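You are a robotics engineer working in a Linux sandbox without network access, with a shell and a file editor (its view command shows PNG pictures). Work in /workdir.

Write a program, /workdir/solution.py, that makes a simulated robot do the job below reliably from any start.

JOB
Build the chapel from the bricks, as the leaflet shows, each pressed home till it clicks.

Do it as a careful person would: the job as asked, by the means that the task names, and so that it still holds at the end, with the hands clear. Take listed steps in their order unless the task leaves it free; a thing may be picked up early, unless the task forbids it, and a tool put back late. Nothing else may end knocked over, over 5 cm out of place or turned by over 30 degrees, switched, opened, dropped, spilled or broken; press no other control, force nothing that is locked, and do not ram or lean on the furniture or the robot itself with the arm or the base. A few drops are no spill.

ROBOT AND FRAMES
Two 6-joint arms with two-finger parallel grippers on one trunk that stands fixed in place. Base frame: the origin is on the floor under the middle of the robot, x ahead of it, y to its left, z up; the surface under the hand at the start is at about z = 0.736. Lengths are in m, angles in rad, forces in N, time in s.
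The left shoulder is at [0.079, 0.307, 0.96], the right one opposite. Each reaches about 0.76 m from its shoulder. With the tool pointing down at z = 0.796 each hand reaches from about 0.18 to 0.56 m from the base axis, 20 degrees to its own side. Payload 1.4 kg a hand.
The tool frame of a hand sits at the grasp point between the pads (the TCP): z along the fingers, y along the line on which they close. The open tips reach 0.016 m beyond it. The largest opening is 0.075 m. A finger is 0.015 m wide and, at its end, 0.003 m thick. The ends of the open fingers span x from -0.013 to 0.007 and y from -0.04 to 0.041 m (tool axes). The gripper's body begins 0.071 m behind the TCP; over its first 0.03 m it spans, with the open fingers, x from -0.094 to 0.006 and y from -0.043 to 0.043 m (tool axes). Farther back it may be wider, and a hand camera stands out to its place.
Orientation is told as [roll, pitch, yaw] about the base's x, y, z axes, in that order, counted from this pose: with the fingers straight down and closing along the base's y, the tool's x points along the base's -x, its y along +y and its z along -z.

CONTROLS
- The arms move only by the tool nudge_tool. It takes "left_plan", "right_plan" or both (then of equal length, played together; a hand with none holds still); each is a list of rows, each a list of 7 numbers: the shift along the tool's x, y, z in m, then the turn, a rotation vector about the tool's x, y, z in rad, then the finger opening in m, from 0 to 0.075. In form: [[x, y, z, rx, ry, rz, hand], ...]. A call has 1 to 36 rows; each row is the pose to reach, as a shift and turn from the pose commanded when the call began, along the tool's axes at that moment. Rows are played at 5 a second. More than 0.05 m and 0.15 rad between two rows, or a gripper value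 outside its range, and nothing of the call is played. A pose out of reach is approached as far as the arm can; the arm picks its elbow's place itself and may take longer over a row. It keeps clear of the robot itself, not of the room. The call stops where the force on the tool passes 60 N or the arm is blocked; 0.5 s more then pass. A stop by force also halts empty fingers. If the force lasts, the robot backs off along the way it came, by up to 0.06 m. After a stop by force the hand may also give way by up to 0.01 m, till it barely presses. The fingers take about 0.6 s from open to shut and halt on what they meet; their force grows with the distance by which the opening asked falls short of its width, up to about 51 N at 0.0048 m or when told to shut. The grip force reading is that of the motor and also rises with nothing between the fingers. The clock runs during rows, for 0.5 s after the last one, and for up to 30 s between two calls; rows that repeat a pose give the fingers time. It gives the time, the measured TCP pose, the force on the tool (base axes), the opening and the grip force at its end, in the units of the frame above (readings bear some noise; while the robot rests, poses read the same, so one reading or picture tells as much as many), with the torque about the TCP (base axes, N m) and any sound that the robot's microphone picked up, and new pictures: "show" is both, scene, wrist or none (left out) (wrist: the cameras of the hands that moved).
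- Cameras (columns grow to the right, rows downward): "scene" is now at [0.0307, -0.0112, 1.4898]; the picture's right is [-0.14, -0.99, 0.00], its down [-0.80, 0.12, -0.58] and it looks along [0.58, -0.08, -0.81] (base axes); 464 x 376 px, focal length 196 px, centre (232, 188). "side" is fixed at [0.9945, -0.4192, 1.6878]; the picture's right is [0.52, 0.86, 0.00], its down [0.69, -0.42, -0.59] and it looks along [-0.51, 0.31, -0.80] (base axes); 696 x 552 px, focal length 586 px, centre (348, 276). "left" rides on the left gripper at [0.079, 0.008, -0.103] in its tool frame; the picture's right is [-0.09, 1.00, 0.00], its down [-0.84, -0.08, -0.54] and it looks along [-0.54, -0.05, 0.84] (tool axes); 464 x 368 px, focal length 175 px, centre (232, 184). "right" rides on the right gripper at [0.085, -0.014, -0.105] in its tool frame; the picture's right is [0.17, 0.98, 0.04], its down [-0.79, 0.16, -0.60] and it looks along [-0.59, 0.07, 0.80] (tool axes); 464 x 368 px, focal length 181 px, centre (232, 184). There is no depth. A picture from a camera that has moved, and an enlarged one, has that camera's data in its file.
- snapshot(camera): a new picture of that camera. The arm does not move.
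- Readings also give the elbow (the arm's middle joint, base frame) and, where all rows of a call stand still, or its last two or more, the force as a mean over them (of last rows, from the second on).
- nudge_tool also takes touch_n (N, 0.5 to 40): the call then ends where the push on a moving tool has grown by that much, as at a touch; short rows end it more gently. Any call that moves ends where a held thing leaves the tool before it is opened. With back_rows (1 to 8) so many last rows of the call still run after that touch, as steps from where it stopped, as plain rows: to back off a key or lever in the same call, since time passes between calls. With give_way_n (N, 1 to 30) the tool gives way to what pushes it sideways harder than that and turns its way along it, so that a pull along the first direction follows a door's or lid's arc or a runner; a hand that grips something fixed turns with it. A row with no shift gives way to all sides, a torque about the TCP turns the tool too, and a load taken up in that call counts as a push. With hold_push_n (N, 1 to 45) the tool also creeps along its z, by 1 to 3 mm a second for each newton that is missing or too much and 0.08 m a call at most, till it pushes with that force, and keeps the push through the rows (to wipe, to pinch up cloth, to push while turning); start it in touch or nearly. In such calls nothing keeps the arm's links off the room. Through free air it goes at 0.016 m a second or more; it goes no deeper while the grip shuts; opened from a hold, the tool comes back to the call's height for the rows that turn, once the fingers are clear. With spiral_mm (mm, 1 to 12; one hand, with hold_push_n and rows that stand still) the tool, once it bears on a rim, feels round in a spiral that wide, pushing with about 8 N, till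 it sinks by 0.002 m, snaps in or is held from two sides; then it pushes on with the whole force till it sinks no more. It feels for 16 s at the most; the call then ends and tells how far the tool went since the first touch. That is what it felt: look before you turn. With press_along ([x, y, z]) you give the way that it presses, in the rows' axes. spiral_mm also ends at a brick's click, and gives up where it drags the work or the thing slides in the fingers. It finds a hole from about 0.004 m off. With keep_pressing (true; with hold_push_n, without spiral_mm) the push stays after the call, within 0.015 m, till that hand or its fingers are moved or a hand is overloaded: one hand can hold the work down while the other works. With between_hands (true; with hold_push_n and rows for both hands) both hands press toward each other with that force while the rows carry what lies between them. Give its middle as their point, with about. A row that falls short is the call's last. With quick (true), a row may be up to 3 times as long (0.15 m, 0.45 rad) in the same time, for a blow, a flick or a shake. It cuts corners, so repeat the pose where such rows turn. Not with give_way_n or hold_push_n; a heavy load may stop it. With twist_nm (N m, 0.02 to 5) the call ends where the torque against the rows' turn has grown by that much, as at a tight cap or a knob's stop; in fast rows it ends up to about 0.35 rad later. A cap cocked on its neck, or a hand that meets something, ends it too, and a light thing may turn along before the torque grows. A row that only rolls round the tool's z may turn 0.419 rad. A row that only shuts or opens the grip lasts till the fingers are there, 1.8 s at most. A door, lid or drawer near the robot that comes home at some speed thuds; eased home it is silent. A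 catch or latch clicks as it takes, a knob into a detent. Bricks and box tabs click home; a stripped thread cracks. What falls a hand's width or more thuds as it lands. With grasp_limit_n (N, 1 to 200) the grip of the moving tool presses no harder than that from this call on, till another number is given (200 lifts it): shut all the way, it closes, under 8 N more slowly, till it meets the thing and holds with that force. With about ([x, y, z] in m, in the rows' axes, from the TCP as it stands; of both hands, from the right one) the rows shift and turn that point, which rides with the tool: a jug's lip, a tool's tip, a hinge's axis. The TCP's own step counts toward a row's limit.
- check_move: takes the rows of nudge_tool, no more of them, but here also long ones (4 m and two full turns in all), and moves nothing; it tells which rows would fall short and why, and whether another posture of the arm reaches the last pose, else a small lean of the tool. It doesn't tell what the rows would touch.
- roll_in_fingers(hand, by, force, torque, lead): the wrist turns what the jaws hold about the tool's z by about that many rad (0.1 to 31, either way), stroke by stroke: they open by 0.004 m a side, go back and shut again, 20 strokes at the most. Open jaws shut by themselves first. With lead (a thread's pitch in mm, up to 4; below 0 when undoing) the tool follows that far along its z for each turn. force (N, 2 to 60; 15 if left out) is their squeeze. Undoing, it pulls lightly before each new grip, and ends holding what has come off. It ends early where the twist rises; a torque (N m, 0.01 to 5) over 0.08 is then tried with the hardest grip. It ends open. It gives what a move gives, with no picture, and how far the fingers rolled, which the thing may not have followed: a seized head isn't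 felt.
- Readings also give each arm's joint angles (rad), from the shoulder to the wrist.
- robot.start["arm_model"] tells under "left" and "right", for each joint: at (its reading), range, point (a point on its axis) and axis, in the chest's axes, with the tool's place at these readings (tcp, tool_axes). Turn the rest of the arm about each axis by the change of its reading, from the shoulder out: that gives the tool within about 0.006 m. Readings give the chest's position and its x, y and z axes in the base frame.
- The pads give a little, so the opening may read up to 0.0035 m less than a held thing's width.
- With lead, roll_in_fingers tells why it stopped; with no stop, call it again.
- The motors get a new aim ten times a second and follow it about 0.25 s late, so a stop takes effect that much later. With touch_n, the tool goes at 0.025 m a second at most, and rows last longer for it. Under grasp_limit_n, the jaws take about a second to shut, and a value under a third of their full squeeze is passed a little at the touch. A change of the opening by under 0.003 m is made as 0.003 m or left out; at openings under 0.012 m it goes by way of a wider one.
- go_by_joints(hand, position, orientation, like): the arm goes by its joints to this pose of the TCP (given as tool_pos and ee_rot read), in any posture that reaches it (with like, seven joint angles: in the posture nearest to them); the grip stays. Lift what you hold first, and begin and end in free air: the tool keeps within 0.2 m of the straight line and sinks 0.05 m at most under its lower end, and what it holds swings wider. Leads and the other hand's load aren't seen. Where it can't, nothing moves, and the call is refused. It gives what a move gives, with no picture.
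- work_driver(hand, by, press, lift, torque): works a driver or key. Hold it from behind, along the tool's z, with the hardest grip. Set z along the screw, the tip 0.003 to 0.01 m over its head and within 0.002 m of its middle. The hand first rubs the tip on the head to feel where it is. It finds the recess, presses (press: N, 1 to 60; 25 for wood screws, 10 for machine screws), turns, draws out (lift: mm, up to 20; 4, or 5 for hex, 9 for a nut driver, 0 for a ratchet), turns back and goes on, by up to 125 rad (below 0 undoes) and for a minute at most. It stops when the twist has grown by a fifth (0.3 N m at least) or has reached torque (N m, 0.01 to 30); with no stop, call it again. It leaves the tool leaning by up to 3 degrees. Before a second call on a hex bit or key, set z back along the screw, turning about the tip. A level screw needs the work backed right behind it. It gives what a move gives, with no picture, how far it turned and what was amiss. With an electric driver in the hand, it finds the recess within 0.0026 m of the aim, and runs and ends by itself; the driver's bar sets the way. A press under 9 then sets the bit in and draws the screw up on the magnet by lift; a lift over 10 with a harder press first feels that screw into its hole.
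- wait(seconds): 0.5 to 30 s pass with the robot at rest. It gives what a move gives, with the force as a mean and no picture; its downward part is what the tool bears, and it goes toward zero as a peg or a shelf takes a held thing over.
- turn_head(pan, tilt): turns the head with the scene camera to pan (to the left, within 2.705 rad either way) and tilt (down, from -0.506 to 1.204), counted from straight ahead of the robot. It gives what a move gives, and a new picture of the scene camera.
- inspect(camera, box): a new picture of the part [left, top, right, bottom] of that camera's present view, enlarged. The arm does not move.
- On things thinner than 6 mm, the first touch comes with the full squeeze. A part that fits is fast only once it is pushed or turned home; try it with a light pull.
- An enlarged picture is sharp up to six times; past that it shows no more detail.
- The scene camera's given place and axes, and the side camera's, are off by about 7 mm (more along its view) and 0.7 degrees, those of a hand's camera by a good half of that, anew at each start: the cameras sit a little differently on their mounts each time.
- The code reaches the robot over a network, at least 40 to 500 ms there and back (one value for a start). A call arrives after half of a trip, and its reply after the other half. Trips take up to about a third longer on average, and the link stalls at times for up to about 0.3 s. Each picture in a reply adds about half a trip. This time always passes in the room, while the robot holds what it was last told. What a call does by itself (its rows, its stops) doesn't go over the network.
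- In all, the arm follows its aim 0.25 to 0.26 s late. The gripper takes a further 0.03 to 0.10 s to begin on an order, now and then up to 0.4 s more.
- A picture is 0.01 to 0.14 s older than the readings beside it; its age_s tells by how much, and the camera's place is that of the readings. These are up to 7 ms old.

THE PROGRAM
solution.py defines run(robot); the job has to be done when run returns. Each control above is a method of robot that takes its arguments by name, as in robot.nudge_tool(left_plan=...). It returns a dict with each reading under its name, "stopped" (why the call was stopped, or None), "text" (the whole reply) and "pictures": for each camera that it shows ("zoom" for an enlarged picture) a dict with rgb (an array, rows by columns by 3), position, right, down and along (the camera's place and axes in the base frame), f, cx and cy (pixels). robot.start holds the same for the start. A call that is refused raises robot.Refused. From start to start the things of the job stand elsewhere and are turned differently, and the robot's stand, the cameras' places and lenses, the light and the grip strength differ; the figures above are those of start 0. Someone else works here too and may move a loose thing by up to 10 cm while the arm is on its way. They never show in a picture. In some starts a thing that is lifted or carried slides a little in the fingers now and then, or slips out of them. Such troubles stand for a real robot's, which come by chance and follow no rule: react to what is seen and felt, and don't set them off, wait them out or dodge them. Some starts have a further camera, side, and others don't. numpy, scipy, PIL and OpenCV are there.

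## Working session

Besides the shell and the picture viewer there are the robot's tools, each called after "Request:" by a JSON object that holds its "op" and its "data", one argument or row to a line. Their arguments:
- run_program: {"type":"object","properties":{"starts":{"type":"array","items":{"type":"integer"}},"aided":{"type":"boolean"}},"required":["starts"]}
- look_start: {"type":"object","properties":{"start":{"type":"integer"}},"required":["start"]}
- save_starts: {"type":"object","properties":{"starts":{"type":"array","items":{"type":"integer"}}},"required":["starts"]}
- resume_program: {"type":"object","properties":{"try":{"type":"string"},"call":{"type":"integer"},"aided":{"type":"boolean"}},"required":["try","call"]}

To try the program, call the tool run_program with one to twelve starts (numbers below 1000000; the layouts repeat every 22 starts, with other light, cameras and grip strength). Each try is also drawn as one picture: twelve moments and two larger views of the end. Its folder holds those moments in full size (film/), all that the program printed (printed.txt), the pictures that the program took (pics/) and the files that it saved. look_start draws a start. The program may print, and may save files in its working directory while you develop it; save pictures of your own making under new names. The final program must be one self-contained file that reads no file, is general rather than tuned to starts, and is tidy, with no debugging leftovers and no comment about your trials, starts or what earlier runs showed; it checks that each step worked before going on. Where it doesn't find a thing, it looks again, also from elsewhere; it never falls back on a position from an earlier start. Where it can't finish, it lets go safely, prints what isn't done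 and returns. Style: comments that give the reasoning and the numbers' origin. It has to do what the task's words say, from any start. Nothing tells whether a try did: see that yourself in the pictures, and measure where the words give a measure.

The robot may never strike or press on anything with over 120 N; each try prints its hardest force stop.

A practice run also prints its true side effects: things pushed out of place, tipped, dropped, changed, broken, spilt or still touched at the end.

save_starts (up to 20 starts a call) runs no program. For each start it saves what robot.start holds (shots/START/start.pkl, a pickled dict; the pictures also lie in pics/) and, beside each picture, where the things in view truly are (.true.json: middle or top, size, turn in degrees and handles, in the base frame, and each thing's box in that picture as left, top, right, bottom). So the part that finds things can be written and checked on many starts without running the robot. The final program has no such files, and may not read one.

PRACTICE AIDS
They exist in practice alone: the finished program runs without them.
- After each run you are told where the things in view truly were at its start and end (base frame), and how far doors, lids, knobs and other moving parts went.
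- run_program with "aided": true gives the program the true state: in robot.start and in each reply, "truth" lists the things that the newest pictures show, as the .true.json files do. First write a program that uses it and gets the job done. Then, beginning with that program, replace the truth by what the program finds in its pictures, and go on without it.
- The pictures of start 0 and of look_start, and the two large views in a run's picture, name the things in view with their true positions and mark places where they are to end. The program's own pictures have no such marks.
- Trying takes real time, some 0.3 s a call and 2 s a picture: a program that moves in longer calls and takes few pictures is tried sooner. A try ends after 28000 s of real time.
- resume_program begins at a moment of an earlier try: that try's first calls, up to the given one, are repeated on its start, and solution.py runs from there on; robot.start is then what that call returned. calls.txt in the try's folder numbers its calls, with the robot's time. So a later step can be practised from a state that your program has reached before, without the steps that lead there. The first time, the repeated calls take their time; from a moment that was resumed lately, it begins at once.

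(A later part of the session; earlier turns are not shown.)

Request:
{"op": "resume_program", "data": {
  "try": "079_start132",
  "call": 564
}}

```text
start 132: the program ran to its end; ended at 922 s after 1 calls; force stops 0; side effects: chapel is still touched; picture: runs/092_start132/film.png
truly, at the start (base frame, m): green base plate middle [0.572, -0.075, 0.741], turned -28.0 degrees; beige two-by-two building tile middle [0.429, -0.218, 0.739], turned 3.0 degrees; brown two-by-two brick middle [0.44, 0.075, 0.747], turned 77.0 degrees; grey two-by-three brick middle [0.382, 0.309, 0.747], turned -48.0 degrees; grey two-by-three brick middle [0.258, -0.33, 0.747], turned -103.0 degrees; blue two-by-three brick middle [0.399, -0.082, 0.747], turned 89.0 degrees; brown two-by-two brick middle [0.671, -0.446, 0.747], turned -164.0 degrees; purple two-by-three brick middle [0.572, 0.095, 0.747], turned 56.0 degrees; white two-by-four brick middle [0.467, -0.425, 0.747], turned -125.0 degrees; white two-by-four brick middle [0.573, -0.545, 0.747], turned -68.0 degrees; red two-by-three sloped brick middle [0.343, 0.111, 0.747], turned 89.0 degrees; white two-by-two brick middle [0.593, -0.362, 0.747], turned 6.0 degrees; red two-by-three sloped brick middle [0.272, 0.031, 0.747], turned -46.0 degrees; light blue two-by-two brick middle [0.54, -0.157, 0.747], turned 18.0 degrees; red two-by-two building plate middle [0.538, -0.262, 0.741], turned -134.0 degrees; yellow one-by-two brick middle [0.368, 0.041, 0.747], turned -133.0 degrees
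truly, at the end (base frame, m): green base plate middle [0.325, -0.025, 0.749], turned 75.0 degrees; beige two-by-two building tile middle [0.309, -0.021, 0.753], turned 75.0 degrees; grey two-by-three brick middle [0.33, -0.067, 0.762], turned -105.0 degrees; grey two-by-three brick middle [0.351, 0.01, 0.761], turned -105.0 degrees; blue two-by-three brick middle [0.351, 0.01, 0.78], turned 75.0 degrees; purple two-by-three brick middle [0.33, -0.067, 0.781], turned -105.0 degrees; white two-by-four brick middle [0.349, 0.003, 0.799], turned -105.0 degrees; white two-by-four brick middle [0.333, -0.059, 0.8], turned 75.0 degrees; red two-by-three sloped brick middle [0.343, 0.111, 0.747], turned 89.0 degrees; white two-by-two brick middle [0.341, -0.028, 0.819], turned 75.0 degrees; red two-by-three sloped brick middle [0.309, -0.197, 0.747], turned 113.0 degrees; light blue two-by-two brick middle [0.54, -0.157, 0.747], turned 18.0 degrees; red two-by-two building plate middle [0.538, -0.262, 0.741], turned -134.0 degrees; yellow one-by-two brick middle [0.501, 0.163, 0.747], turned 164.0 degrees; yellow one-by-two brick middle [0.399, 0.189, 0.747], turned -153.0 degrees; yellow one-by-four brick middle [0.558, 0.445, 0.747], turned 70.0 degrees
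heard: None 920.3 None [0.3, -0.7, -2.4] [0.3, 2.7, 0.4] []
then: None
```

Request:
{"op": "resume_program", "data": {
  "try": "079_start132",
  "call": 567
}}

```text
start 132: the program ran to its end; ended at 926 s after 1 calls; force stops 0; side effects: none; picture: runs/093_start132/film.png
truly, at the start (base frame, m): green base plate middle [0.572, -0.075, 0.741], turned -28.0 degrees; beige two-by-two building tile middle [0.429, -0.218, 0.739], turned 3.0 degrees; brown two-by-two brick middle [0.44, 0.075, 0.747], turned 77.0 degrees; grey two-by-three brick middle [0.382, 0.309, 0.747], turned -48.0 degrees; grey two-by-three brick middle [0.258, -0.33, 0.747], turned -103.0 degrees; blue two-by-three brick middle [0.399, -0.082, 0.747], turned 89.0 degrees; brown two-by-two brick middle [0.671, -0.446, 0.747], turned -164.0 degrees; purple two-by-three brick middle [0.572, 0.095, 0.747], turned 56.0 degrees; white two-by-four brick middle [0.467, -0.425, 0.747], turned -125.0 degrees; white two-by-four brick middle [0.573, -0.545, 0.747], turned -68.0 degrees; red two-by-three sloped brick middle [0.343, 0.111, 0.747], turned 89.0 degrees; white two-by-two brick middle [0.593, -0.362, 0.747], turned 6.0 degrees; red two-by-three sloped brick middle [0.272, 0.031, 0.747], turned -46.0 degrees; light blue two-by-two brick middle [0.54, -0.157, 0.747], turned 18.0 degrees; red two-by-two building plate middle [0.538, -0.262, 0.741], turned -134.0 degrees; yellow one-by-two brick middle [0.368, 0.041, 0.747], turned -133.0 degrees
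truly, at the end (base frame, m): green base plate middle [0.323, -0.026, 0.741], turned 75.0 degrees; beige two-by-two building tile middle [0.308, -0.022, 0.745], turned 75.0 degrees; grey two-by-three brick middle [0.329, -0.069, 0.754], turned -105.0 degrees; blue two-by-three brick middle [0.349, 0.008, 0.773], turned 75.0 degrees; purple two-by-three brick middle [0.328, -0.069, 0.773], turned -105.0 degrees; white two-by-four brick middle [0.347, 0.001, 0.792], turned -105.0 degrees; white two-by-four brick middle [0.331, -0.061, 0.792], turned 75.0 degrees; red two-by-three sloped brick middle [0.343, 0.111, 0.747], turned 89.0 degrees; white two-by-two brick middle [0.339, -0.03, 0.812], turned 75.0 degrees; red two-by-three sloped brick middle [0.309, -0.197, 0.747], turned 113.0 degrees; light blue two-by-two brick middle [0.54, -0.157, 0.747], turned 18.0 degrees; red two-by-two building plate middle [0.538, -0.262, 0.741], turned -134.0 degrees; yellow one-by-two brick middle [0.501, 0.163, 0.747], turned 164.0 degrees; yellow one-by-two brick middle [0.399, 0.189, 0.747], turned -153.0 degrees; yellow one-by-four brick middle [0.558, 0.445, 0.747], turned 70.0 degrees; yellow one-by-two brick middle [0.523, 0.344, 0.747], turned 6.0 degrees
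heard: None 924.0 None [0.1, -0.6, 0.2] [0.3, 2.7, 0.4] []
then: None
```

```bash
cd /workdir && cp tmp/solution_final_v6.py solution.py && md5sum solution.py && wc -l solution.py && python3 -m py_compile solution.py
```

```text
51ad3bcc0a93d608b8ed77066b01d74c  solution.py
2669 solution.py
```

```bash
cd /workdir && cmp solution.py tmp/solution_final_v6.py && md5sum solution.py && for r in runs/079_start13[1-6] runs/080_start1*; do echo "$r: $(tr '\n' '|' < $r/printed.txt | cut -c1-170)"; done
```

```text
51ad3bcc0a93d608b8ed77066b01d74c  solution.py
runs/079_start131: The chapel is built.|
runs/079_start132: Not confirmed: a click is still missing after piece 10 of 18.|The chapel is built.|
runs/079_start133: Looking again: the right arm stopped short: stopped in row 1 (right hand): the force on the tool passed its limit at 60 N (the readings are from after the stop); the comm
runs/079_start134: Looking again: the beige 2x2 tile slipped out of the left hand|The chapel is built.|
runs/079_start135: Looking again: the yellow 1x4 brick is not where it was seen|Looking again: the yellow 1x2 brick slipped out of the right hand|The chapel is built.|
runs/079_start136: The chapel is built.|
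runs/080_start137: Looking again: the brown 2x2 brick is not where it was seen|Looking again: the yellow 1x4 brick is not where it was seen|Looking again: the yellow 1x4 brick is not where 
runs/080_start138: The chapel is built.|
runs/080_start139: Looking again: the blue 2x3 brick slipped out of the right hand|Looking again: the brown 2x2 brick does not go onto its studs|The chapel is built.|
runs/080_start140: The chapel is built.|
runs/080_start141: The chapel is built.|
runs/080_start142: Not confirmed: a click is still missing after piece 12 of 18.|Not confirmed: a click is still missing after piece 16 of 18.|The chapel is built.|
```

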